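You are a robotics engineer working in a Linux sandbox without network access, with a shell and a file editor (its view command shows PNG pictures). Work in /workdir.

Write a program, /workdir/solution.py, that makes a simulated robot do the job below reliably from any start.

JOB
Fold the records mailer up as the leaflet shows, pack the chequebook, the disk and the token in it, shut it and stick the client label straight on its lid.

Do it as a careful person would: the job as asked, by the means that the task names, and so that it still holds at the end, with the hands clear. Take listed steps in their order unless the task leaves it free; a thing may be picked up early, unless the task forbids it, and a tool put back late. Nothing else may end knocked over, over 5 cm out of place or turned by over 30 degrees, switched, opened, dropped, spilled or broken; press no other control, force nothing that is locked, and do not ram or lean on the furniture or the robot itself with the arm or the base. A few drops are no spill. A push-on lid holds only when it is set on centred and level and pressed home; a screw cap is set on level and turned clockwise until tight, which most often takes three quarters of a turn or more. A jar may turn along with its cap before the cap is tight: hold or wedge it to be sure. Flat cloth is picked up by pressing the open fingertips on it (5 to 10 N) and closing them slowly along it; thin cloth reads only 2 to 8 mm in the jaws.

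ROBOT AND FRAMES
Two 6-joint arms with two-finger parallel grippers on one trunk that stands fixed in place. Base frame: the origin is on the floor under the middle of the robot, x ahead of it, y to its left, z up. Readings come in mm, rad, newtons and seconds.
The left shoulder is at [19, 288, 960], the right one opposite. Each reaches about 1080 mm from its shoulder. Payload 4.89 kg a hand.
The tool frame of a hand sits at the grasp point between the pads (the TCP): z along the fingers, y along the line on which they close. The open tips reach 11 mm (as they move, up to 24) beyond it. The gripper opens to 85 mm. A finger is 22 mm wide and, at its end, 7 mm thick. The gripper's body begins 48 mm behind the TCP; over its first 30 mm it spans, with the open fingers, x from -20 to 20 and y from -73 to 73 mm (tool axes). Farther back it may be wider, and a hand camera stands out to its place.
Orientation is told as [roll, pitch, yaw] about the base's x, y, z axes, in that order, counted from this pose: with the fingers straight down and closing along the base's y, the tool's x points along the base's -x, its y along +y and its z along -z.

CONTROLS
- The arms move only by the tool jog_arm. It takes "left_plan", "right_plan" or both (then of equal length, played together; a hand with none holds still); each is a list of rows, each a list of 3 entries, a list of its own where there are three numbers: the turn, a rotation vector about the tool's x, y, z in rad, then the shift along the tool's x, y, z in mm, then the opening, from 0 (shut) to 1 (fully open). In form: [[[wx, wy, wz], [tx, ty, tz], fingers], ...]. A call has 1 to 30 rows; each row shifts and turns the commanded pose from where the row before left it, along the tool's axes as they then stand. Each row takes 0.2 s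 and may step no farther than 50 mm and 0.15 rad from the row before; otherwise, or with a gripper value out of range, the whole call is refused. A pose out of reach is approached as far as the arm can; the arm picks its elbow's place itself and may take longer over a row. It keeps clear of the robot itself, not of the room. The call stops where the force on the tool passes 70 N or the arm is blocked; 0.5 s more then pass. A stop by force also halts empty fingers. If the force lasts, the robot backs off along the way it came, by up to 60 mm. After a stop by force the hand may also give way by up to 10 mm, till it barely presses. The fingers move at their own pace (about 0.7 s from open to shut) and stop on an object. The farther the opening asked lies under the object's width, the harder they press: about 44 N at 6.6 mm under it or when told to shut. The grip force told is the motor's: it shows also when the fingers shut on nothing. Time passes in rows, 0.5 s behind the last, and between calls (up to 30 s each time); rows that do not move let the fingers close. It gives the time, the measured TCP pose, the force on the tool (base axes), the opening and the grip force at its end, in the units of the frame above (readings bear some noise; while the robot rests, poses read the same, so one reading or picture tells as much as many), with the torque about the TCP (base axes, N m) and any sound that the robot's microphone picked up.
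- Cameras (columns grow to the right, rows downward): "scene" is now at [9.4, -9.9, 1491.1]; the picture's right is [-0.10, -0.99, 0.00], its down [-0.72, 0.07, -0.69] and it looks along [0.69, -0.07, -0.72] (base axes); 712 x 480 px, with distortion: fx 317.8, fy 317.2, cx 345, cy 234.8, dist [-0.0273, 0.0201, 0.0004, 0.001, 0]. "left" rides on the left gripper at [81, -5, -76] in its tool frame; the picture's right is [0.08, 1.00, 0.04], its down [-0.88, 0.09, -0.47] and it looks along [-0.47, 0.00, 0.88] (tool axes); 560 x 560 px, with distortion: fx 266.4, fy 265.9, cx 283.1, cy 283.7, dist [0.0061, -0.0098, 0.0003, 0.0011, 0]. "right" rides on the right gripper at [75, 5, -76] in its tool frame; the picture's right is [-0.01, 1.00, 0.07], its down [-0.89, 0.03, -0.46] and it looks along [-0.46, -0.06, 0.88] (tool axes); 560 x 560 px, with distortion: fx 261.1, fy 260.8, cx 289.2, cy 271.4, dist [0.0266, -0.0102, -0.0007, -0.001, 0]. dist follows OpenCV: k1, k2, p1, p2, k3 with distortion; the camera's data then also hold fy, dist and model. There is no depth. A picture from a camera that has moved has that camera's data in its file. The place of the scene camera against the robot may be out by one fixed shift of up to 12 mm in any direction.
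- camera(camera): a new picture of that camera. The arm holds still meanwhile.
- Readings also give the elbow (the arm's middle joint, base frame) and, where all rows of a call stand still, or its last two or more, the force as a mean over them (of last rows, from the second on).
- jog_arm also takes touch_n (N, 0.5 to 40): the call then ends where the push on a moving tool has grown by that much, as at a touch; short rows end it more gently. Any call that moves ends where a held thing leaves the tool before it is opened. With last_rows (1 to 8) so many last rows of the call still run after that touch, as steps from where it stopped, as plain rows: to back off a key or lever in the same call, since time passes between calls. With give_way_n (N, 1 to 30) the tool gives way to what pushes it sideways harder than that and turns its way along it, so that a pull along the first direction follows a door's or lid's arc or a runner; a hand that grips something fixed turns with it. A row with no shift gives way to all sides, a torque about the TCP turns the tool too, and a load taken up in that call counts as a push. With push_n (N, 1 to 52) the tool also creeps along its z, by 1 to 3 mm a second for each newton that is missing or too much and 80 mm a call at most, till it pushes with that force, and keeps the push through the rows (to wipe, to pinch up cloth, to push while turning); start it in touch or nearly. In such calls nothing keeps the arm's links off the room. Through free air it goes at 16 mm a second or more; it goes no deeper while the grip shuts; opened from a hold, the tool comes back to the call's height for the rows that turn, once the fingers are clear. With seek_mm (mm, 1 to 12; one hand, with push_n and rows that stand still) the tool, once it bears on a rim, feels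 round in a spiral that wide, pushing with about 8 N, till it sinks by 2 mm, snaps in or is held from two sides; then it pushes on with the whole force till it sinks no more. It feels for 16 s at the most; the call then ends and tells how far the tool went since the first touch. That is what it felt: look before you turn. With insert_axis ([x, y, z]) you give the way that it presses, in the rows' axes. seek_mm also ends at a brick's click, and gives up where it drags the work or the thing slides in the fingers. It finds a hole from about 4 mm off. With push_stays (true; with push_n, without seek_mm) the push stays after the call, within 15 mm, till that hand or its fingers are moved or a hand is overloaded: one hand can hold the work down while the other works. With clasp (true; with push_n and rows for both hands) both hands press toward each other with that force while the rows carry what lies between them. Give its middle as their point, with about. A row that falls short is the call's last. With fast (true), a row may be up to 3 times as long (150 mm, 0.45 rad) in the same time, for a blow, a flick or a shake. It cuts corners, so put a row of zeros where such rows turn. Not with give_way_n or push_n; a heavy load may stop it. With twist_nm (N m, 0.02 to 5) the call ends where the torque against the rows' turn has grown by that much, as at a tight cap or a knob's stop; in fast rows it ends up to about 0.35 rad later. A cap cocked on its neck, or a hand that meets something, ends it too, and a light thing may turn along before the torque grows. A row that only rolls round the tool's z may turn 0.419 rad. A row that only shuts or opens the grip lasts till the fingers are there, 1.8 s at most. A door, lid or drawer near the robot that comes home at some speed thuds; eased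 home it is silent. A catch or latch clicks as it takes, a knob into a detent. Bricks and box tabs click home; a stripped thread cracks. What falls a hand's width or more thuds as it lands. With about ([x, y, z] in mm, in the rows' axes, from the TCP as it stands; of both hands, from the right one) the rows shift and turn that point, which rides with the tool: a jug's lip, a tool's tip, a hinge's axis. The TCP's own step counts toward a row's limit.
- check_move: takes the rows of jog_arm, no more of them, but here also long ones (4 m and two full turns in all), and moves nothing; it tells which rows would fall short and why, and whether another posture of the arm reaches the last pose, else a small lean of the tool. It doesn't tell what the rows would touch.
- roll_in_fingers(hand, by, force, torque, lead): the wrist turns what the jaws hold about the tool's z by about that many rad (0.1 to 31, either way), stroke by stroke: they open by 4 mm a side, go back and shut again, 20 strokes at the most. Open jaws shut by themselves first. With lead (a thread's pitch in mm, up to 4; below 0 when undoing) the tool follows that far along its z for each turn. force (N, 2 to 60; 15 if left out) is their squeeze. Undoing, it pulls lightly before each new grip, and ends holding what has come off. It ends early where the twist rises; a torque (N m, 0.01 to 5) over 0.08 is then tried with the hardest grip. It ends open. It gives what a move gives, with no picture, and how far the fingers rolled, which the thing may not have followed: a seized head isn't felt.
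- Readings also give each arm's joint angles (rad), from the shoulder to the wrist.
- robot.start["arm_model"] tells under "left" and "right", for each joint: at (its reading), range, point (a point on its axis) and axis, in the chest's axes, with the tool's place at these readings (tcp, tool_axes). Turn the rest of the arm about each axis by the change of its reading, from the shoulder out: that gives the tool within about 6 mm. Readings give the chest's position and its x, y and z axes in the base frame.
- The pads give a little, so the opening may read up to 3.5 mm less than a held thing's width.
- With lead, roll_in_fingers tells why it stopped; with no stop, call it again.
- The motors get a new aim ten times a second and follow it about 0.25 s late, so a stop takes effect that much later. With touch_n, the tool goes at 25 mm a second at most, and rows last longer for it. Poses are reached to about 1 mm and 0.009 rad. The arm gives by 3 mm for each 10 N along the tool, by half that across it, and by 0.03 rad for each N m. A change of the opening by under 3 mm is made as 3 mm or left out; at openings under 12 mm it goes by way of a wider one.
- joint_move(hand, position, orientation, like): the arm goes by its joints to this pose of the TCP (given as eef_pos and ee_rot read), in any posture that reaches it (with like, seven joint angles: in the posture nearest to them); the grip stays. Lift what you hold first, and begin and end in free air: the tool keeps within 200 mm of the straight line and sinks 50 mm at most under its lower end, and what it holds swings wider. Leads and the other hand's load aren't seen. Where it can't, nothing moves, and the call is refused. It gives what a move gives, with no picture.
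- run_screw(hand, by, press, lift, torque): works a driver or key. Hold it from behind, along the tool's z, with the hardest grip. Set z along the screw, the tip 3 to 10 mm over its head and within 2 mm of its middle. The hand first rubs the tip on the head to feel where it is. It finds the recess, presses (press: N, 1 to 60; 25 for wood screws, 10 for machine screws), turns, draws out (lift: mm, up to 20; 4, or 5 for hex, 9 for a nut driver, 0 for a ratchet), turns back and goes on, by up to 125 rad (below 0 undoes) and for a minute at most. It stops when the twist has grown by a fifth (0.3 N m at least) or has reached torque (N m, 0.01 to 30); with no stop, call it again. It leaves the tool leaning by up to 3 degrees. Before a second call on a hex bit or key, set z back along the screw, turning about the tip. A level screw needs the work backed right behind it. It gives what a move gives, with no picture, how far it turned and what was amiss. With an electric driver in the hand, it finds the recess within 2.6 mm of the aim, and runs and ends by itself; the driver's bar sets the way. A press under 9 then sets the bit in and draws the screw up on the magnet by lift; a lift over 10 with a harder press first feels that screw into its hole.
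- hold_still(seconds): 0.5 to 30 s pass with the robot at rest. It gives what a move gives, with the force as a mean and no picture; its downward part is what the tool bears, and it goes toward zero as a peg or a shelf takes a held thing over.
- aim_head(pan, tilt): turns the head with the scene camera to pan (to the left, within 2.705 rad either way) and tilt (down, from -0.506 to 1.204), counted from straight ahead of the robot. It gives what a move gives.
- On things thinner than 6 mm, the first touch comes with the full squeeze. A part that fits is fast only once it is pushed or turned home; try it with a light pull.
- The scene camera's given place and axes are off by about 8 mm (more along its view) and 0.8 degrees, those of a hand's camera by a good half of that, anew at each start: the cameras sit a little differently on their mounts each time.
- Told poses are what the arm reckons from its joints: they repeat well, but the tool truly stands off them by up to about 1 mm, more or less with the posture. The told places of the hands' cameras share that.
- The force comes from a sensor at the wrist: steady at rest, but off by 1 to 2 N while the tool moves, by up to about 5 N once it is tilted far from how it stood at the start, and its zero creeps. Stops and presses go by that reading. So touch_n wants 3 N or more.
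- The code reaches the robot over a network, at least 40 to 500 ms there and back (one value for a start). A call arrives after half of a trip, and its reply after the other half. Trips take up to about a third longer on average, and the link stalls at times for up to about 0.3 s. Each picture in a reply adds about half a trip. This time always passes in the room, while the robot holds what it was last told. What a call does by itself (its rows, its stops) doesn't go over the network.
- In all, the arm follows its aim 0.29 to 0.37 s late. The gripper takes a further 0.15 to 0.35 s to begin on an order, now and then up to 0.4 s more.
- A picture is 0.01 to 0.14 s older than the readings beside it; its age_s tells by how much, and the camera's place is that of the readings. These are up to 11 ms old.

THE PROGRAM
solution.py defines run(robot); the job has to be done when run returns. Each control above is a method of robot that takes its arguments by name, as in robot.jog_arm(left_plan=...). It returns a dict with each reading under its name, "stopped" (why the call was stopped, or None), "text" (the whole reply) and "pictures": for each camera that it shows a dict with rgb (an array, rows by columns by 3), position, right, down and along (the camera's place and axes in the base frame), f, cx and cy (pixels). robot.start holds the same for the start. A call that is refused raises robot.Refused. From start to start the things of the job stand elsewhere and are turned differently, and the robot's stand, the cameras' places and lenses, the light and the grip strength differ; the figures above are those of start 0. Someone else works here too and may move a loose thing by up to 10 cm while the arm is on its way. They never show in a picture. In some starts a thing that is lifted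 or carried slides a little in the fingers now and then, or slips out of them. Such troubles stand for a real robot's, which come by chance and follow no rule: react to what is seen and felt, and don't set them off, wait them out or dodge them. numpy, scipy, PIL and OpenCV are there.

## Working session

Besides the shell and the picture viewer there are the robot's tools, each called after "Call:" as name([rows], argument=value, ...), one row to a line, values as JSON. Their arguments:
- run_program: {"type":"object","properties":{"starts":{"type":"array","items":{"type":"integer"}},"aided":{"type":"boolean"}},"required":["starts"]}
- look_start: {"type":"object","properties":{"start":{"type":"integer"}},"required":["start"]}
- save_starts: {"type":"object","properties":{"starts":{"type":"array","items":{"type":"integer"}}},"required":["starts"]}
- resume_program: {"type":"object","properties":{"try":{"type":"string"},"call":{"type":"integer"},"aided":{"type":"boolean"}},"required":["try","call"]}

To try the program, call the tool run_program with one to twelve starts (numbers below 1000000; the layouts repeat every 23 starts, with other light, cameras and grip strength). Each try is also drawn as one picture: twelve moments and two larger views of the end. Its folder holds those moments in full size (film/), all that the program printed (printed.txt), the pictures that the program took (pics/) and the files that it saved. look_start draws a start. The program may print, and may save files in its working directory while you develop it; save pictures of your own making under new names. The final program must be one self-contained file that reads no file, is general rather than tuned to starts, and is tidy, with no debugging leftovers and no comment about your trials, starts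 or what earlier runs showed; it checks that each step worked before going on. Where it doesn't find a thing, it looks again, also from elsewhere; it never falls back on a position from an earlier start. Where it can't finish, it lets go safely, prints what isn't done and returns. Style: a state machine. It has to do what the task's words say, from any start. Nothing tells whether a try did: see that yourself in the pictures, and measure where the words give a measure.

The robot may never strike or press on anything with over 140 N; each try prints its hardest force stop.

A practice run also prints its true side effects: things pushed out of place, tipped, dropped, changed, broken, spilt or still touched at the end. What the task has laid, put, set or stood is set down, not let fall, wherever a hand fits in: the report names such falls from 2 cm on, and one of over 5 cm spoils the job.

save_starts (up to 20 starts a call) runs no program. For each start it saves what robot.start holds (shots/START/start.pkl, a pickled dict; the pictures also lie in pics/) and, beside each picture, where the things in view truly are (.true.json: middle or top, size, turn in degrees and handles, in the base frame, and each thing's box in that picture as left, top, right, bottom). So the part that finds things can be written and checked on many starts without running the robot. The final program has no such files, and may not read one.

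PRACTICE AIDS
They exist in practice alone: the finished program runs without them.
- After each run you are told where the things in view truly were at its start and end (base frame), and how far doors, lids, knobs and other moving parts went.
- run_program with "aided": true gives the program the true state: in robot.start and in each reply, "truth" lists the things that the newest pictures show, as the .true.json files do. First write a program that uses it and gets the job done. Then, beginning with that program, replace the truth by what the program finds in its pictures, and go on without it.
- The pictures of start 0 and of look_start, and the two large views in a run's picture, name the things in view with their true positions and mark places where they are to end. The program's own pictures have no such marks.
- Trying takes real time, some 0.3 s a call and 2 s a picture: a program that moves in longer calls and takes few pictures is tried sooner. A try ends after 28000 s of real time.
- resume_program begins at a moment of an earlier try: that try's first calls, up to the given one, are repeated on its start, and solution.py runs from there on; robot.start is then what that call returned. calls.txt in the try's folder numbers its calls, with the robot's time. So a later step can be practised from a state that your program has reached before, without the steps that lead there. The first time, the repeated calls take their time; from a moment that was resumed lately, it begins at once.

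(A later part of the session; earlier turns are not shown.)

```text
truly, parts that move: records mailer left front ear turns from 90 (shut) to 0 (open) degrees: -0 at the start, -77.7 to 172 on the way, 89.5 at the end; records mailer front wall turns from 90 (shut) to 0 (open) degrees: 0 at the start, 0 to 161.5 on the way, 89.4 at the end; records mailer left outer wall turns from 90 (shut) to 0 (open) degrees: 0 at the start, 0 to 90.3 on the way, 89.6 at the end; records mailer left wall top turns from 90 (shut) to 0 (open) degrees: -0 at the start, -0 to 97.1 on the way, 93.9 at the end; records mailer right front ear turns from 90 (shut) to 0 (open) degrees: -0 at the start, -77.7 to 169 on the way, 89.5 at the end; records mailer left inner wall turns from 90 (shut) to 0 (open) degrees: -0 at the start, -0 to 104.9 on the way, 85.4 at the end; records mailer right outer wall turns from 90 (shut) to 0 (open) degrees: 0 at the start, 0 to 90.3 on the way, 89.6 at the end; records mailer left back ear turns from 90 (shut) to 0 (open) degrees: 0 at the start, -53.4 to 165.1 on the way, 89.5 at the end

start 119: the program ran to its end; ended at 805 s after 388 calls; force stops 0; side effects: none; picture: runs/076_start119/film.png
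truly, at the start (base frame, mm): records mailer middle [724.0, -493.0, 731.0], turned -66.0 degrees; chequebook middle [618.0, -160.0, 737.0], turned 179.0 degrees; records mailer inside top [728.0, -492.0, 732.0], turned -66.0 degrees; disk middle [524.0, -163.0, 737.0], turned -65.0 degrees; token middle [750.0, -129.0, 737.0], turned -161.0 degrees; client label middle [983.0, -598.0, 800.0], turned -52.0 degrees; records mailer left front ear middle [594.0, -426.0, 731.0], turned to -0.0 degrees (shut 90.0, open 0.0); records mailer front wall middle [639.0, -531.0, 731.0], turned to 0.0 degrees (shut 90.0, open 0.0); records mailer right front ear middle [685.0, -635.0, 731.0], turned to -0.0 degrees (shut 90.0, open 0.0); records mailer left outer wall middle [674.0, -378.0, 731.0], turned to 0.0 degrees (shut 90.0, open 0.0); records mailer left inner wall middle [644.0, -310.0, 731.0], turned to -0.0 degrees (shut 90.0, open 0.0); records mailer left wall top middle [659.0, -344.0, 731.0], turned to -0.0 degrees (shut 90.0, open 0.0); records mailer right outer wall middle [774.0, -608.0, 731.0], turned to 0.0 degrees (shut 90.0, open 0.0)
truly, at the end (base frame, mm): client label middle [623.0, -283.0, 799.0], turned -93.0 degrees; records mailer left wall top middle [624.0, -177.0, 800.0], turned to 93.9 degrees (shut 90.0, open 0.0); records mailer right wall top middle [616.0, -353.0, 800.0], turned to 92.8 degrees (shut 90.0, open 0.0); records mailer right front ear middle [583.0, -351.0, 764.0], turned to 89.5 degrees (shut 90.0, open 0.0); records mailer left lid wing middle [625.0, -185.0, 772.0], turned to 89.1 degrees (shut 90.0, open 0.0); records mailer right lid wing middle [618.0, -345.0, 772.0], turned to 89.1 degrees (shut 90.0, open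 0.0); records mailer left outer wall middle [624.0, -174.0, 766.0], turned to 89.6 degrees (shut 90.0, open 0.0); records mailer right outer wall middle [616.0, -356.0, 766.0], turned to 89.6 degrees (shut 90.0, open 0.0); records mailer left inner wall middle [623.0, -181.0, 765.0], turned to 85.5 degrees (shut 90.0, open 0.0); records mailer right inner wall middle [616.0, -349.0, 766.0], turned to 86.6 degrees (shut 90.0, open 0.0); records mailer lid middle [620.0, -265.0, 798.0], turned to 91.5 degrees (shut 90.0, open 0.0); records mailer front wall middle [560.0, -262.0, 765.0], turned to 89.4 degrees (shut 90.0, open 0.0); records mailer tuck flap middle [564.0, -262.0, 764.0], turned to 88.1 degrees (shut 90.0, open 0.0); records mailer back wall middle [678.0, -267.0, 766.0], turned to 90.8 degrees (shut 90.0, open 0.0); blue desk pad middle [795.0, -435.0, 727.0], turned -51.0 degrees
truly, parts that move: records mailer left front ear turns from 90 (shut) to 0 (open) degrees: -0 at the start, -77.8 to 172 on the way, 89.5 at the end; records mailer front wall turns from 90 (shut) to 0 (open) degrees: 0 at the start, 0 to 161.4 on the way, 89.4 at the end; records mailer right front ear turns from 90 (shut) to 0 (open) degrees: -0 at the start, -77.8 to 168 on the way, 89.5 at the end; records mailer left outer wall turns from 90 (shut) to 0 (open) degrees: 0 at the start, 0 to 90.4 on the way, 89.6 at the end; records mailer left inner wall turns from 90 (shut) to 0 (open) degrees: -0 at the start, -0 to 109.1 on the way, 85.5 at the end; records mailer left wall top turns from 90 (shut) to 0 (open) degrees: -0 at the start, -0 to 94.9 on the way, 93.9 at the end; records mailer right outer wall turns from 90 (shut) to 0 (open) degrees: 0 at the start, 0 to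 90.4 on the way, 89.6 at the end; records mailer left back ear turns from 90 (shut) to 0 (open) degrees: 0 at the start, -75.8 to 164.5 on the way, 89.5 at the end

start 120: the program ran to its end; ended at 430 s after 208 calls; force stops 0; side effects: none; picture: runs/076_start120/film.png
truly, at the start (base frame, mm): records mailer middle [746.0, -462.0, 731.0], turned -50.0 degrees; chequebook middle [686.0, -57.0, 737.0], turned -5.0 degrees; records mailer inside top [749.0, -460.0, 732.0], turned -50.0 degrees; disk middle [545.0, -119.0, 736.0], turned 176.0 degrees; token middle [785.0, -151.0, 737.0], turned 27.0 degrees; client label middle [1008.0, -566.0, 800.0], turned -50.0 degrees; records mailer left front ear middle [602.0, -434.0, 731.0], turned to -0.0 degrees (shut 90.0, open 0.0); records mailer front wall middle [675.0, -522.0, 731.0], turned to 0.0 degrees (shut 90.0, open 0.0); records mailer left outer wall middle [665.0, -366.0, 731.0], turned to -0.0 degrees (shut 90.0, open 0.0); records mailer left wall top middle [641.0, -337.0, 731.0], turned to -0.0 degrees (shut 90.0, open 0.0); records mailer left inner wall middle [617.0, -309.0, 731.0], turned to -0.0 degrees (shut 90.0, open 0.0); records mailer right front ear middle [749.0, -609.0, 731.0], turned to -0.0 degrees (shut 90.0, open 0.0); records mailer left back ear middle [743.0, -316.0, 731.0], turned to 0.0 degrees (shut 90.0, open 0.0); records mailer left lid wing middle [820.0, -262.0, 731.0], turned to 0.0 degrees (shut 90.0, open 0.0); blue desk pad middle [816.0, -408.0, 727.0], turned -50.0 degrees; records mailer back wall middle [818.0, -402.0, 731.0], turned to -0.0 degrees (shut 90.0, open 0.0)
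truly, at the end (base frame, mm): records mailer middle [626.0, -239.0, 731.0], turned -94.0 degrees; chequebook middle [344.0, -144.0, 733.0], turned 40.0 degrees; records mailer inside top [630.0, -240.0, 733.0], turned -94.0 degrees; disk middle [421.0, -80.0, 733.0], turned -140.0 degrees; token middle [489.0, -22.0, 733.0], turned 40.0 degrees; client label middle [1008.0, -566.0, 800.0], turned -50.0 degrees; records mailer left wall top middle [636.0, -76.0, 731.0], turned to -0.1 degrees (shut 90.0, open 0.0); records mailer left inner wall middle [639.0, -39.0, 731.0], turned to -0.1 degrees (shut 90.0, open 0.0); records mailer right front ear middle [527.0, -347.0, 731.0], turned to 0.0 degrees (shut 90.0, open 0.0); records mailer right wall top middle [616.0, -402.0, 731.0], turned to -0.0 degrees (shut 90.0, open 0.0); records mailer right inner wall middle [614.0, -440.0, 731.0], turned to 0.1 degrees (shut 90.0, open 0.0); records mailer left front ear middle [541.0, -120.0, 731.0], turned to -0.1 degrees (shut 90.0, open 0.0); records mailer left outer wall middle [634.0, -114.0, 731.0], turned to -0.0 degrees (shut 90.0, open 0.0); records mailer right outer wall middle [618.0, -365.0, 731.0], turned to -0.1 degrees (shut 90.0, open 0.0); records mailer left back ear middle [725.0, -131.0, 731.0], turned to 0.1 degrees (shut 90.0, open 0.0); records mailer right back ear middle [711.0, -359.0, 732.0], turned to 0.9 degrees (shut 90.0, open 0.0)
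truly, parts that move: records mailer left front ear turns from 90 (shut) to 0 (open) degrees: -0 at the start, -0.1 to 0.1 on the way, -0.1 at the end; records mailer front wall turns from 90 (shut) to 0 (open) degrees: 0 at the start, -0.2 to 0.4 on the way, -0.1 at the end; records mailer left outer wall turns from 90 (shut) to 0 (open) degrees: -0 at the start, -0 to 0.2 on the way, -0 at the end; records mailer left wall top turns from 90 (shut) to 0 (open) degrees: -0 at the start, -0.1 to -0 on the way, -0.1 at the end; records mailer left inner wall turns from 90 (shut) to 0 (open) degrees: -0 at the start, -0.1 to -0 on the way, -0.1 at the end; records mailer right front ear turns from 90 (shut) to 0 (open) degrees: -0 at the start, -0 to 1 on the way, 0 at the end; records mailer left back ear turns from 90 (shut) to 0 (open) degrees: 0 at the start, 0 to 0.1 on the way, 0.1 at the end; records mailer left lid wing turns from 90 (shut) to 0 (open) degrees: 0 at the start, 0 to 0.3 on the way, 0.3 at the end
break_creases: the right hand lost what it held
break_creases: the right hand lost what it held
break_creases: the right hand lost what it held
break_creases: the right hand lost what it held
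break_creases: the right hand lost what it held
break_creases: the right hand lost what it held
Not done: fold the mailer, pack the chequebook, pack the disk, pack the token, shut the mailer, stick the label on

start 121: the program ran to its end; ended at 862 s after 392 calls; force stops 0; side effects: none; picture: runs/076_start121/film.png
truly, at the start (base frame, mm): records mailer middle [813.0, -333.0, 738.0], turned -20.0 degrees; chequebook middle [693.0, 60.0, 745.0], turned -140.0 degrees; records mailer inside top [815.0, -329.0, 740.0], turned -20.0 degrees; disk middle [518.0, -89.0, 744.0], turned -139.0 degrees; token middle [788.0, 31.0, 745.0], turned -38.0 degrees; client label middle [1088.0, -377.0, 807.0], turned -39.0 degrees; records mailer left front ear middle [675.0, -382.0, 738.0], turned to -0.0 degrees (shut 90.0, open 0.0); records mailer left inner wall middle [624.0, -266.0, 738.0], turned to -0.0 degrees (shut 90.0, open 0.0); records mailer left wall top middle [659.0, -278.0, 738.0], turned to -0.0 degrees (shut 90.0, open 0.0); records mailer left outer wall middle [695.0, -291.0, 738.0], turned to 0.0 degrees (shut 90.0, open 0.0); records mailer front wall middle [782.0, -421.0, 738.0], turned to 0.0 degrees (shut 90.0, open 0.0); records mailer left back ear middle [737.0, -208.0, 738.0], turned to 0.0 degrees (shut 90.0, open 0.0); records mailer back wall middle [845.0, -245.0, 738.0], turned to -0.0 degrees (shut 90.0, open 0.0); records mailer left lid wing middle [776.0, -123.0, 738.0], turned to 0.0 degrees (shut 90.0, open 0.0); blue desk pad middle [869.0, -258.0, 735.0], turned -39.0 degrees; records mailer right front ear middle [890.0, -458.0, 738.0], turned to -0.0 degrees (shut 90.0, open 0.0)
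truly, at the end (base frame, mm): client label middle [668.0, -151.0, 807.0], turned -81.0 degrees; records mailer right wall top middle [676.0, -220.0, 807.0], turned to 93.1 degrees (shut 90.0, open 0.0); records mailer left wall top middle [648.0, -47.0, 807.0], turned to 94.2 degrees (shut 90.0, open 0.0); records mailer right lid wing middle [676.0, -212.0, 779.0], turned to 89.2 degrees (shut 90.0, open 0.0); records mailer left lid wing middle [651.0, -54.0, 779.0], turned to 89.1 degrees (shut 90.0, open 0.0); records mailer right outer wall middle [676.0, -223.0, 773.0], turned to 89.6 degrees (shut 90.0, open 0.0); records mailer left outer wall middle [648.0, -43.0, 773.0], turned to 89.6 degrees (shut 90.0, open 0.0); records mailer right inner wall middle [675.0, -216.0, 773.0], turned to 86.3 degrees (shut 90.0, open 0.0); records mailer left inner wall middle [649.0, -50.0, 773.0], turned to 85.2 degrees (shut 90.0, open 0.0); records mailer lid middle [663.0, -133.0, 805.0], turned to 91.5 degrees (shut 90.0, open 0.0); records mailer front wall middle [603.0, -143.0, 773.0], turned to 89.4 degrees (shut 90.0, open 0.0); records mailer tuck flap middle [606.0, -142.0, 772.0], turned to 88.1 degrees (shut 90.0, open 0.0); records mailer back wall middle [720.0, -124.0, 773.0], turned to 90.8 degrees (shut 90.0, open 0.0); blue desk pad middle [869.0, -259.0, 735.0], turned -39.0 degrees
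truly, parts that move: records mailer left front ear turns from 90 (shut) to 0 (open) degrees: -0 at the start, -77.5 to 170.8 on the way, 89.5 at the end; records mailer left inner wall turns from 90 (shut) to 0 (open) degrees: -0 at the start, -0 to 107.8 on the way, 85.2 at the end; records mailer left wall top turns from 90 (shut) to 0 (open) degrees: -0 at the start, -0 to 94.8 on the way, 94.2 at the end; records mailer left outer wall turns from 90 (shut) to 0 (open) degrees: 0 at the start, 0 to 90.4 on the way, 89.6 at the end; records mailer front wall turns from 90 (shut) to 0 (open) degrees: 0 at the start, 0 to 161.3 on the way, 89.4 at the end; records mailer left back ear turns from 90 (shut) to 0 (open) degrees: 0 at the start, -76.2 to 165.5 on the way, 89.5 at the end; records mailer back wall turns from 90 (shut) to 0 (open) degrees: -0 at the start, -0.4 to 160.9 on the way, 90.8 at the end; records mailer left lid wing turns from 90 (shut) to 0 (open) degrees: 0 at the start, 0 to 161.6 on the way, 89.1 at the end
```

```bash
cd /workdir && sed -n 1,420p src/e_job.py
```

```text
# ---------------------------------------------------------------- the job

ITEMS = tuple(ITEM_SIZES)
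WALL_REST = 85                             # where a well creased wall springs back to
SIDE_REST = (22, 42, 59)                   # the same for the three creases of a side that is let go unlocked
LID_REST = -16                             # the open lid leans back
LID_TOP = 72
LABEL_PLACE = shift(19, 3, LID_TOP)        # in the mailer's frame, as the leaflet shows it
OVER_SLOTS = tool((-83, 0, 8), (33, 0), -X, 55, (-11, 0))
BEFORE_FRONT_WALL = tool((-30, -142, 9), (-20, -45), -X)

# Views: distance from the target, lean of the wrist, swing of that lean off the way to the arm, roll of the camera.
SURVEY_VIEWS = {'right': ((330, 20, 0, 0), (300, 30, 50, 75), (300, 30, -50, -75)), 'left': ((400, 42, 0, 0), (400, 42, 20, 70))}
LABEL_VIEWS = ((150, 34, 0, -60), (115, 42, 0, -105), (130, 38, 0, -90), (170, 36, 20, -90))

CARRY_STEP = 25                            # mm a row, with an item in the hand
ATTEMPTS = 6
RETRY_FROM = {'survey': 'find_blank', 'break_creases': 'fetch_blank', 'square_walls': 'fold_left_ears',
              'roll_right_wall': 'fold_left_ears', 'lock_right_wall': 'fold_left_ears',
              'roll_left_wall': 'take_right_wall', 'lock_left_wall': 'take_right_wall', 'stick_label': 'fetch_label'}


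def both(name, angle):
    return {f'{side} {name}': angle for side in HANDS}


def side_folds(side, angles):
    return {f'{side} {name}': angle for name, angle in zip(('outer wall', 'wall top', 'inner wall'), angles)}


def footprint(slabs):
    return cv2.convexHull(np.concatenate(slabs)[:, 0, :2].astype(np.float32))


def crowds(item, outline, margin):
    """Whether the item, with a margin all round, reaches into a convex outline."""
    grown = dict(item, length=item['length'] + 2 * margin, width=item['width'] + 2 * margin)
    return cv2.intersectConvexConvex(footprint(item_shape(grown)), outline)[0] > 0


def along_item(item, distance, **size):
    return dict(item, **values_of(place_of(item) @ shift(distance, 0, 0)), **size)


def lid_frame(angle):
    """In the mailer's frame: z runs from the lid's hinge along the lid, y out of its top."""
    return shift(0, 59, 70.5) @ turn(X, angle)


def flap_frame(lid, angle):
    return lid_frame(lid) @ shift(0, 0, 114.8) @ turn(X, angle)


def label_pinch(point, slant, gap=0):
    """The lower fingertip under the label at `point`; the hand is swung by `slant` in the plane of its pads."""
    return tool(point, (0, -62), -X, gap, (0, -gap / 2)) @ turn(Y, -slant, (0, 0, tip_reach(gap)))


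class Job:
    """State machine: each state does one step, checks it and names the next state."""

    def __init__(self, robot):
        self.robot, self.arms, self.eyes = robot, Arms(robot), Eyes(robot)
        self.to_do = ['fold the mailer', *(f'pack the {name}' for name in ITEMS), 'shut the mailer', 'stick the label on']
        self.failures = Counter()
        self.resume = None                         # the state to go on with after a mishap
        self.box = None                            # the mailer's frame
        self.folds = dict.fromkeys(CREASES, 0)
        self.locked = set()                        # creases that cannot spring back any more
        self.items = {}                            # as last seen
        self.surveyed = None
        self.desk_edge = None
        self.slant = 0                             # of the hand that holds the label

    # ---- moves in the mailer's frame

    def placed(self, way):
        return [w if np.ndim(w) == 0 else self.box @ w for w in way]

    def stroke(self, hand, way, **options):
        return self.arms.stroke(hand, self.placed(way), **options)

    def over(self, hand, goal, height, gap=None, step=45):
        """Rise to `height` over the pad, cross to `goal` (base frame) and come down on it."""
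        def raised(T):
            return shift(0, 0, max(0, self.eyes.pad[2, 3] + height - T[2, 3])) @ T
        opening = [] if gap is None else [gap]
        self.arms.travel(hand, [raised(self.arms.pose(hand)), *opening, raised(goal), goal], step)

    def reach(self, hand, goal, gap=0, height=130):
        self.over(hand, self.box @ goal, height, gap)

    def work_place(self):
        """On the near end of the desk pad, facing the robot: both arms reach the mailer there."""
        return self.eyes.pad @ level(-245, -30, 0, np.clip(-80 - yaw_of(self.eyes.pad), -60, -45))

    def nearer_hand(self):
        return min(HANDS, key=lambda hand: np.linalg.norm(self.work_place()[:2, 3] - self.arms.base[hand]))

    def stand_clear(self, hand):
        """Out of the other arm's way and of the head's view."""
        place = (520, self.work_place()[1, 3] - SIDE[hand] * 430, self.eyes.pad[2, 3] + 290)
        self.over(hand, tool(place), 250)

    def stand_by(self, hand, forward=18):
        """Over the work place, with the mailer in the hand's view."""
        s = SIDE[hand]
        self.over(hand, self.work_place() @ tool((0, 20, 20), (s * 32, -forward), (s, -0.6, 0)) @ shift(0, 0, -320), 200, 85)

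    def pinch(self, hand, what):
        require(0.8 < self.arms.grip(hand, 0) < 5, f'the {what} is not in the jaws')

    def hold_base(self, hand, place, lean, camera, gap=0):
        self.reach(hand, touching((*place, 7), Z, lean, camera), gap)
        self.arms.press(hand, 32)

    def view(self, hand, target, distance, lean, swing, roll):
        """A shot of the target by this hand's camera."""
        home = unit([*(self.arms.base[hand] - target[:2]), 0])
        leans = np.degrees(np.arctan(np.tan(np.radians(lean)) * apply(turn(Z, swing), home)[:2]))
        self.over(hand, tool(target, leans, apply(turn(Z, roll), home)) @ shift(0, 0, -distance), 200, 85)
        return self.eyes.shot(hand)

    def look(self, folds=(), cameras=CAMERAS):
        """Find the mailer anew, and check that the creases in `folds` have gone to about these angles."""
        expected = {**self.folds, **dict(folds)}
        fit = self.eyes.mailer(self.box, expected, {name for name in CREASES if expected[name]} - self.locked, cameras)
        self.box = place_of(fit.values)
        for name in CREASES:
            if expected[name] - self.folds[name] > 50:
                if_unfolded = fit.match_if(name, self.folds[name])
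                require(fit.match > if_unfolded + 0.01 and abs(fit.values[name] - expected[name]) < 22,
                        f'the {name} has not stayed folded')
        self.folds = expected
        return fit

    # ---- finding the work

    def find_blank(self):
        looks = self.failures['find_blank'] + self.failures['survey']
        if looks:
            pan, tilt = self.robot.start['head pan, tilt']
            self.robot.aim_head(pan=pan + (0.35, 0, -0.35)[looks % 3], tilt=tilt)
            for hand in HANDS:
                self.arms.travel(hand, [tool((480, -SIDE[hand] * 600, self.robot.start[hand + '_eef_pos'][2] + 40))])
        self.box = self.eyes.find_blank()
        return 'survey'

    def survey(self):
        shots = []
        for hand, views in SURVEY_VIEWS.items():
            self.stand_clear(OTHER[hand])
            shots += [self.view(hand, apply(self.box, (0, 70, 0)), *view) for view in views]
        self.stand_clear(hand)
        shots.append(self.eyes.shot('scene'))
        self.box = self.eyes.calibrate(shots, self.box, 30)
        self.surveyed = shots, self.box
        self.desk_edge = self.eyes.desk_edge(shots[-1])
        return 'clear_space'

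    # ---- handling the items

    def note_items(self, shot, names, middle, size):
        """Remember where the shot shows these items outside the mailer; tells which it shows."""
        plane = self.eyes.pad @ shift(*middle[:2], -PAD_THICKNESS / 2)
        seen = {name: self.eyes.item(shot, name, plane, (size, size)) for name in names}
        base = footprint(mailer_shape(values_of(self.box))[:1])
        seen = {name: item for name, item in seen.items() if item and not (self.locked and crowds(item, base, -5))}
        self.items.update(seen)
        return seen

    def find_items(self, hand, names):
        """Look down on the near end of the desk, from one place after another, till all of them have been seen."""
        missing = set(names)
        for middle in ((-390, -30, 0), (-330, 110, 0), (-400, -170, 0), (-480, 60, 0)):
            shot = self.view(hand, apply(self.eyes.pad, middle), 290, 0, 0, 0)
            missing -= set(self.note_items(shot, missing, middle, 640))
            if not missing:
                return
        self.stand_clear(hand)
        missing -= set(self.note_items(self.eyes.shot('scene'), missing, (-130, 0), 1000))
        require(not missing, 'not in view: ' + ', '.join(missing))

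    def over_item(self, hand, item, height):
        """Fingers straight down across the item, with the camera on the side toward the arm."""
        place = place_of(item)
        camera = place[:3, 0] * np.sign((self.arms.base[hand] - place[:2, 3]) @ place[:2, 0])
        return tool(place[:3, 3] + height * Z, camera=camera, gap=item['width'])

    def pick(self, hand, name):
        """Take the item with the fingertips just off the desk. It may have been moved since it was last seen."""
        arms = self.arms
        for _ in range(5):
            before = self.items[name]
            self.over(hand, self.over_item(hand, before, 46), 90, before['width'] + 20)
            if not self.note_items(self.eyes.shot(hand), [name], (inv(self.eyes.pad) @ place_of(before))[:, 3], 280):
                self.find_items(hand, [name])
            if apart(place_of(before), place_of(self.items[name]))[0] < 12:
                break
        else:
            raise Trouble(f'the {name} is not where it seemed to be')
        item = self.items[name]
        self.over(hand, self.over_item(hand, item, 24), arms.pose(hand)[2, 3] - item['z'], item['width'] + 20)
        arms.feel_down(hand, 32)
        if arms.tips(hand)[2] > item['z'] + 9:
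            self.make_room(hand, name)
            raise Trouble(f'the fingers had no room beside the {name}')
        arms.nudge(hand, (tip_reach(item['width']) - tip_reach(arms.opening(hand)) + 1) * Z)
        require(abs(arms.grip(hand, item['width'] - 9) - item['width']) < 7, f'the {name} is not in the jaws')
        arms.carrying.add(hand)

    def can_slide(self, item, moved):
        """Whether the item stays on the desk, and runs neither against the pad's edge nor against the mailer."""
        x, y = (inv(self.eyes.pad) @ place_of(moved))[:2, 3]
        edges = footprint(pad_shape(values_of(self.eyes.pad))), footprint(mailer_shape({**self.folds, **values_of(self.box)}))
        on_desk = x > self.desk_edge + 40 and abs(y) < PAD_SIZE[1] / 2 - 20
        return on_desk and all(crowds(moved, edge, -3) <= crowds(item, edge, -3) for edge in edges)

    def make_room(self, hand, name):
        """Push the item, or one beside it, lengthwise till the fingers have room on both its sides."""
        def free(shape, of_all_but, margin):
            return not any(crowds(shape, footprint(item_shape(after[other])), margin) for other in after if other != of_all_but)
        middle = place_of(self.items[name])[:3, 3]
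        seen = self.note_items(self.view(hand, middle, 250, 0, 0, 0), ITEMS, apply(inv(self.eyes.pad), middle), 360)
        seen[name] = self.items[name]
        for distance, (mover, item), way in product(range(20, 91, 10), seen.items(), (1, -1)):
            pusher = along_item(item, -way * (item['length'] / 2 + 17), length=22, width=20)
            after = {**seen, mover: along_item(item, way * distance)}
            jaws = along_item(after[name], 0, length=22, width=after[name]['width'] + 36)
            if free(pusher, mover, 9) and free(after[mover], mover, -2) and free(jaws, name, 4) and self.can_slide(item, after[mover]):
                self.over(hand, self.over_item(hand, pusher, 30), 90, pusher['width'])
                self.arms.feel_down(hand, 24)
                self.arms.nudge(hand, place_of(item)[:3, 0] * way * (distance + 6), step=6)
                return

    def set_down(self, hand):
        require(self.arms.feel_down(hand, 110, step=2), 'nothing was felt under the thing in the hand')
        self.arms.release(hand, 9)

    def is_parked(self, item):
        """Whether it lies in front of the pad, out of the way of the blank and of the hand that lifts its left side."""
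        x, y = (inv(self.eyes.pad) @ place_of(item))[:2, 3]
        swept = footprint(mailer_shape(values_of(self.box)) + mailer_shape(values_of(self.work_place())))
        return x < -PAD_SIZE[0] / 2 - 45 and y < 130 and not crowds(item, swept, 3)

    def parking_place(self, hand, name):
        """A free place on the bare desk between the pad and the robot."""
        others = [footprint(item_shape(item)) for other, item in self.items.items() if other != name]
        for x, y in product((max(self.desk_edge + 55, -505), -430), range(-188, 130, 4)):
            item = dict(self.items[name], **values_of(self.eyes.pad @ level(x, y, -PAD_THICKNESS, 90)))
            in_reach = np.linalg.norm(place_of(item)[:2, 3] - self.arms.base[hand]) > 300
            if in_reach and self.is_parked(item) and not any(crowds(item, other, 12) for other in others):
                return item
        raise Trouble(f'there is no room to put the {name} aside')

    def clear_space(self):
        hand = self.nearer_hand()
        self.stand_clear(OTHER[hand])
        self.find_items(hand, ITEMS)
        for name in ITEMS:
            if not self.is_parked(self.items[name]):
                place = self.parking_place(hand, name)
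                self.pick(hand, name)
                self.over(hand, self.over_item(hand, place, 9), 47, step=CARRY_STEP)
                self.set_down(hand)
                self.items[name] = place
        return 'feel_height'

    # ---- folding

    def feel_height(self):
        """Touch the pad at the work place, and bring the cameras in line with that."""
        hand = self.nearer_hand()
        self.over(hand, self.work_place() @ tool((-40, -50, 12), camera=-Y, gap=20), 90, 20)
        require(self.arms.feel_down(hand, 20, step=2), 'the pad was not felt where it was seen')
        shots, blank = self.surveyed
        rise = self.arms.tips(hand)[2] - blank[2, 3]
        require(abs(rise) < 7, 'something lies on the work place')
        self.box = self.eyes.calibrate(shots, shift(0, 0, rise) @ blank, 0.1)
        return 'fetch_blank'

    def take_blank(self):
        """Put the fingertips in the two left slots and pinch what lies between; tells the hand's pose on the blank."""
        hand, arms = 'right', self.arms
        self.stroke(hand, [55, OVER_SLOTS])
        arms.feel_down(hand, 14)
        arms.nudge(hand, -2.5 * Z)
        require(abs(arms.grip(hand, 28) - 36.5) < 3, 'the fingers have missed the slots')
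        arms.carrying.add(hand)
        held = inv(self.box) @ arms.pose(hand)
        return shift(0, -held[1, 3], 0) @ held

    def fetch_blank(self):
        hand, arms = 'right', self.arms
        self.stand_clear('left')
        for _ in range(4):
            before = self.box
            self.reach(hand, shift(0, 0, 16) @ OVER_SLOTS, 55)
            if self.look(cameras=(hand, 'scene')).values['back wall'] < 8:
                self.folds['back wall'] = 0
            if apart(before, self.box)[0] < 5:
                break
        held = self.take_blank()
        try:
            arms.travel(hand, [shift(0, 0, 4) @ arms.pose(hand)])
            self.box = self.work_place()
            self.stroke(hand, [shift(0, 0, 4) @ held], rad=0.07)
            self.stroke(hand, [held])
        finally:
            self.box = place_of(dict(values_of(arms.pose(hand) @ inv(held)), z=self.box[2, 3]))
        arms.release(hand, 18)
        return 'break_creases'

    def wall_push(self, s, end, angle, lean, radius):
        """The fingers of side `s` behind the front (end -1) or the back wall (end 1) at this angle."""
        along = np.array([0, end * cos(angle), sin(angle)])
        behind = np.array([0, end * sin(angle), -cos(angle)])
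        give = np.interp(angle, (130, 145, 162), (0, 7, 13))
        return touching((s * 30, end * 59, 1.5 - give) + radius * along + 1.5 * behind, behind, (s * 20, lean), s * X)

    def front_wall_arc(self, end):
        return [self.wall_push(-1, -1, a, np.interp(a, (70, 150), (-45, -10)), np.interp(a, (20, 90), (60, 54)))
                for a in range(18, end + 1, 9)]

    def break_creases(self):
        """Start the back crease by tipping the blank on it; that lets a finger under the front wall, too."""
        def tipped(*angles):
            return [shift(0, 0, 2) @ rocked_back(angle) @ held for angle in angles]
        self.reach('left', BEFORE_FRONT_WALL, height=70)
        held, arc = self.take_blank(), self.front_wall_arc(45)
        if not self.folds['back wall']:
            self.folds['back wall'] = 12
            self.stroke('right', tipped(11, 22, 34, 45))
            self.stroke('right', tipped(34, 22, 13))
        self.stroke('right', tipped(13))
        self.stroke('left', arc[:1])
        self.stroke('right', tipped(9))
        self.arms.release('right', 18)
        self.folds['front wall'] = 17
        self.hold_base('right', (40, 24), (18, 0), -Y)
        self.stroke('left', arc)
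        self.stroke('left', arc[::-1] + [BEFORE_FRONT_WALL])
        self.stand_by('left')
        seen = self.look().values
        require(seen['back wall'] > 5 and seen['front wall'] > 8, 'the long creases have not given')
        return 'raise_back_wall'

    def raise_back_wall(self):
        def finger(x, y, z, out, back):
            return tool((x, y, z), (out, back), X)
        self.hold_base('left', (-25, -38), (0, -38), -Y, 40)
        self.reach('right', finger(100, 266, 28, 48, -14))
        self.stroke('right', [finger(70, 266, 28, 48, -14), finger(70, 260, 65, 50, -14), finger(70, 238, 110, 50, -6),
                              finger(70, 208, 145, 50, 4), finger(70, 165, 178, 48, 16), finger(68, 112, 195, 42, 28),
                              finger(55, 80, 190, 25, 32)])
        self.stroke('right', [finger(35, 80, 120, 20, 32), finger(30, 74, 70, 20, 32)])
        arc = [self.wall_push(1, 1, a, np.interp(a, (90, 150), (32, 10)), 54) for a in range(90, 163, 9)]
        self.stroke('right', arc, rest=2)
        self.stroke('right', arc[::-1] + [finger(70, 95, 40, 35, 35), finger(170, 125, 40, 40, 25)])
        self.stand_by('right')
        self.look({'back wall': 81, 'lid': LID_REST, **both('back ear', -36)})
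        return 'raise_front_wall'

    def raise_front_wall(self):
        self.hold_base('right', (40, 24), (18, 0), -Y)
        self.reach('left', BEFORE_FRONT_WALL, height=70)
        arc = self.front_wall_arc(162)
        self.stroke('left', arc, rest=2)
        self.stroke('left', arc[:6:-1] + [tool((-30, -100, 45), (-20, -35), -X)])
        self.stand_by('left')
        self.stand_by('right')
        self.look({'front wall': WALL_REST, **both('front ear', -38)})
        return 'fold_right_ears'

    def ear_push(self, s, end, angle):
        wall = np.interp(angle, (110, 170), (80, 70)) if end > 0 else 80
        up = np.array([0, end * cos(wall), sin(wall)])
        inward = np.array([0, -end * sin(wall), cos(wall)])
        along = s * X * cos(angle) + inward * sin(angle)
        behind = s * X * sin(angle) - inward * cos(angle)
        lean = (s * 42, np.interp(angle, (20, 130), (0, -26)) if end > 0 else np.interp(angle, (110, 170), (0, 18)))
        height = np.interp(angle, (60, 140), (22, 15 if end > 0 else 33))
        return touching((s * 87.5, end * 59, 1.5) + height * up + 40 * along + 1.5 * behind, behind, lean, s * X)

    def on_front_wall(self, hand, angle, sunk=0):
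        s = SIDE[hand]
        return shift(0, 0, -sunk) @ turn(X, 90 - angle, (0, -59, 1.5)) @ tool((s * 35, -59, 30), (s * 20, 0), s * X, 3)

    def fold_ears(self, hand):
        """Turn one side's ears in while the other hand holds the front wall."""
        s, holder = SIDE[hand], OTHER[hand]
        self.reach(holder, self.on_front_wall(holder, WALL_REST), 30)
        self.pinch(holder, 'front wall')
        self.stroke(holder, [self.on_front_wall(holder, 80, sunk=4)])
        for end in (1, -1):
            start = tool((s * 165, end * 122, 24), (s * 42, 0), s * X)
            self.reach(hand, start, height=0)
            self.stroke(hand, [shift(-s * 50, 0, 0) @ start] + [self.ear_push(s, end, a) for a in np.linspace(-40, 174, 13)], rest=1)
            self.stroke(hand, [self.ear_push(s, end, a) for a in (150, 125, 100, 75)] + [tool((s * 165, end * 8, 30), (s * 42, 0), s * X)])

    def side_point(self, s, folds, radius):
        """A point on the back of an inner wall, and the normal there, with the side's three creases at `folds`."""
        angles = np.cumsum([*folds, -90])
        ways = np.column_stack([s * cos(angles), 0 * angles, sin(angles)])
        return np.array([s * 90.8, 0, 1.5]) + (69.2, 7.3, radius, 1.5) @ ways, ways[3]

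    def side_push(self, s, folds, radius, lean, gap):
        """The upper finger behind the inner wall."""
        point, normal = self.side_point(s, folds, radius)
        edge = 7 if normal @ (-s * cos(lean), 0, sin(lean)) < 0 else 0
        return tool(point, (s * lean, 0), -Y, gap, (0, s * (gap / 2 + edge)))

    def fold_right_ears(self):
        self.fold_ears('right')
        self.stand_by('right')
        self.stroke('left', [self.on_front_wall('left', WALL_REST)])
        self.arms.grip('left', 25)
        self.stand_by('left')
        self.look({'right front ear': 88, 'right back ear': 88, 'back wall': 70})
        return 'fold_left_ears'
```

View /workdir/runs/076_start114/film.png

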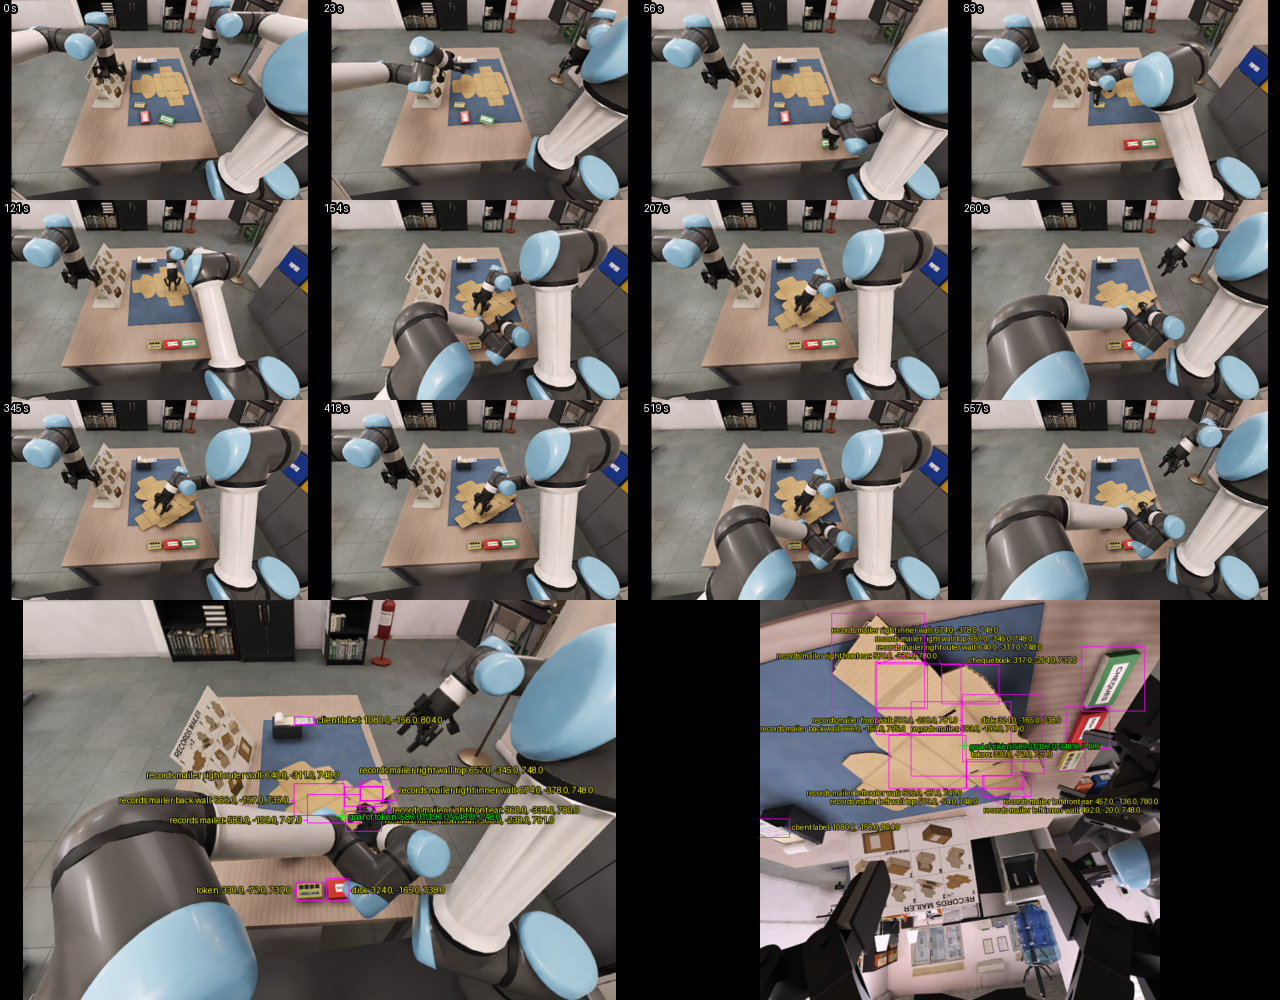

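View /workdir/runs/076_start120/film.png

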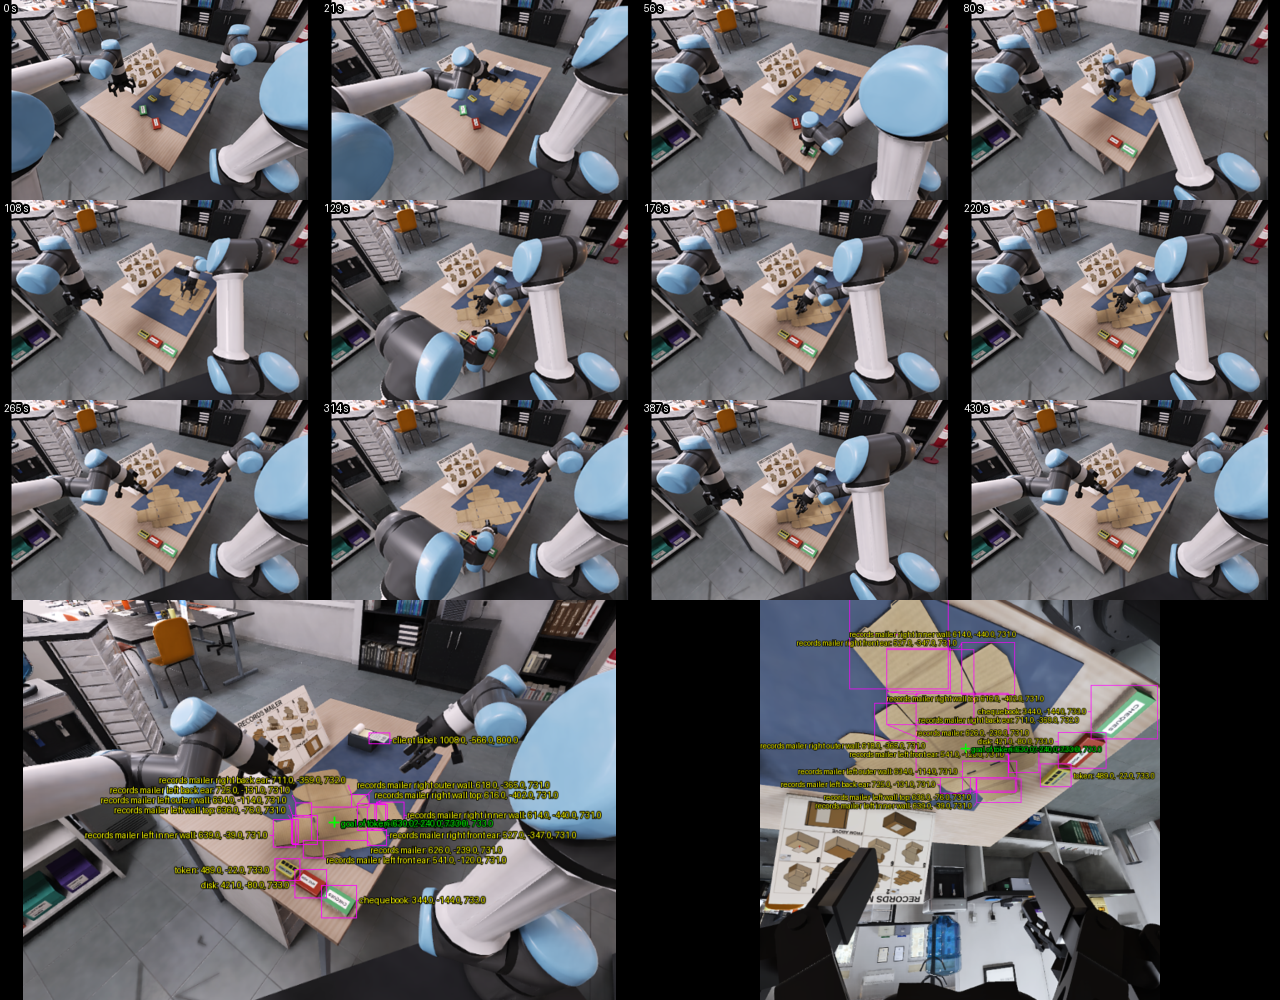

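```bash
cd /workdir && ls runs/076_start114 runs/076_start120; sed -n 55,100p runs/076_start114/calls.txt | cut -c1-260
```

```text
runs/076_start114:
calls.txt
film
film.png
pics
printed.txt
solution.py

runs/076_start120:
calls.txt
film
film.png
pics
printed.txt
solution.py
55 121.3 s jog_arm
56 122.5 s jog_arm
57 123.8 s jog_arm
58 128.1 s jog_arm
59 129.3 s jog_arm
60 131.4 s jog_arm
61 135.8 s jog_arm
62 137.0 s jog_arm
63 138.9 s jog_arm
64 140.1 s jog_arm
65 142.8 s jog_arm
66 145.5 s jog_arm
67 147.8 s jog_arm
68 149.0 s jog_arm
69 150.5 s jog_arm
70 151.9 s jog_arm
71 153.8 s jog_arm
72 158.8 s jog_arm
73 161.5 s jog_arm
74 163.5 s jog_arm
75 165.4 s jog_arm
76 167.7 s jog_arm
77 169.4 s jog_arm
78 171.4 s jog_arm
79 172.6 s jog_arm
80 173.9 s jog_arm
81 175.2 s jog_arm
82 176.5 s jog_arm
83 178.0 s jog_arm
84 180.7 s jog_arm
85 183.9 s jog_arm
86 185.2 s jog_arm
87 189.3 s jog_arm
88 195.1 s jog_arm
89 195.4 s camera
90 195.8 s camera
91 197.4 s jog_arm
92 199.2 s jog_arm
93 200.4 s jog_arm
94 203.2 s jog_arm
95 204.5 s jog_arm
96 205.8 s jog_arm
97 207.1 s jog_arm
98 208.3 s jog_arm
99 210.2 s jog_arm
100 214.7 s jog_arm
```

```bash
cd /workdir && sed -n 50,125p runs/076_start120/calls.txt | cut -c1-260
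```

```text
50 108.3 s camera
51 108.8 s camera
52 110.2 s jog_arm
53 111.9 s jog_arm
54 113.0 s jog_arm
55 115.3 s jog_arm
56 116.3 s jog_arm
57 117.5 s jog_arm
58 121.5 s jog_arm
59 122.6 s jog_arm
60 124.3 s jog_arm
61 129.0 s jog_arm
62 130.1 s jog_arm
63 131.8 s jog_arm
64 132.8 s jog_arm
65 135.6 s jog_arm
66 137.6 s jog_arm
67 139.0 s jog_arm
68 141.8 s jog_arm
69 147.9 s jog_arm
70 150.6 s jog_arm
71 153.7 s jog_arm
72 156.8 s jog_arm
73 162.6 s jog_arm
74 162.9 s camera
75 163.3 s camera
76 165.9 s jog_arm
77 166.2 s camera
78 166.6 s camera
79 168.0 s jog_arm
80 169.8 s jog_arm
81 170.9 s jog_arm
82 173.2 s jog_arm
83 174.3 s jog_arm
84 175.3 s jog_arm
85 176.4 s jog_arm
86 177.5 s jog_arm
87 179.4 s jog_arm
88 184.1 s jog_arm
89 185.2 s jog_arm
90 186.8 s jog_arm
91 187.9 s jog_arm
92 191.0 s jog_arm
93 193.0 s jog_arm
94 194.7 s jog_arm
95 197.4 s jog_arm
96 203.5 s jog_arm
97 206.0 s jog_arm
98 209.0 s jog_arm
99 212.1 s jog_arm
100 218.0 s jog_arm
101 219.1 s jog_arm
102 219.3 s camera
103 219.7 s camera
104 222.3 s jog_arm
105 222.6 s camera
106 223.0 s camera
107 224.4 s jog_arm
108 226.2 s jog_arm
109 227.2 s jog_arm
110 229.5 s jog_arm
111 230.6 s jog_arm
112 231.7 s jog_arm
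113 232.8 s jog_arm
114 233.9 s jog_arm
115 235.6 s jog_arm
116 240.2 s jog_arm
117 241.3 s jog_arm
118 243.0 s jog_arm
119 244.1 s jog_arm
120 247.0 s jog_arm
121 248.9 s jog_arm
122 250.3 s jog_arm
123 252.8 s jog_arm
124 259.0 s jog_arm
125 261.6 s jog_arm
```

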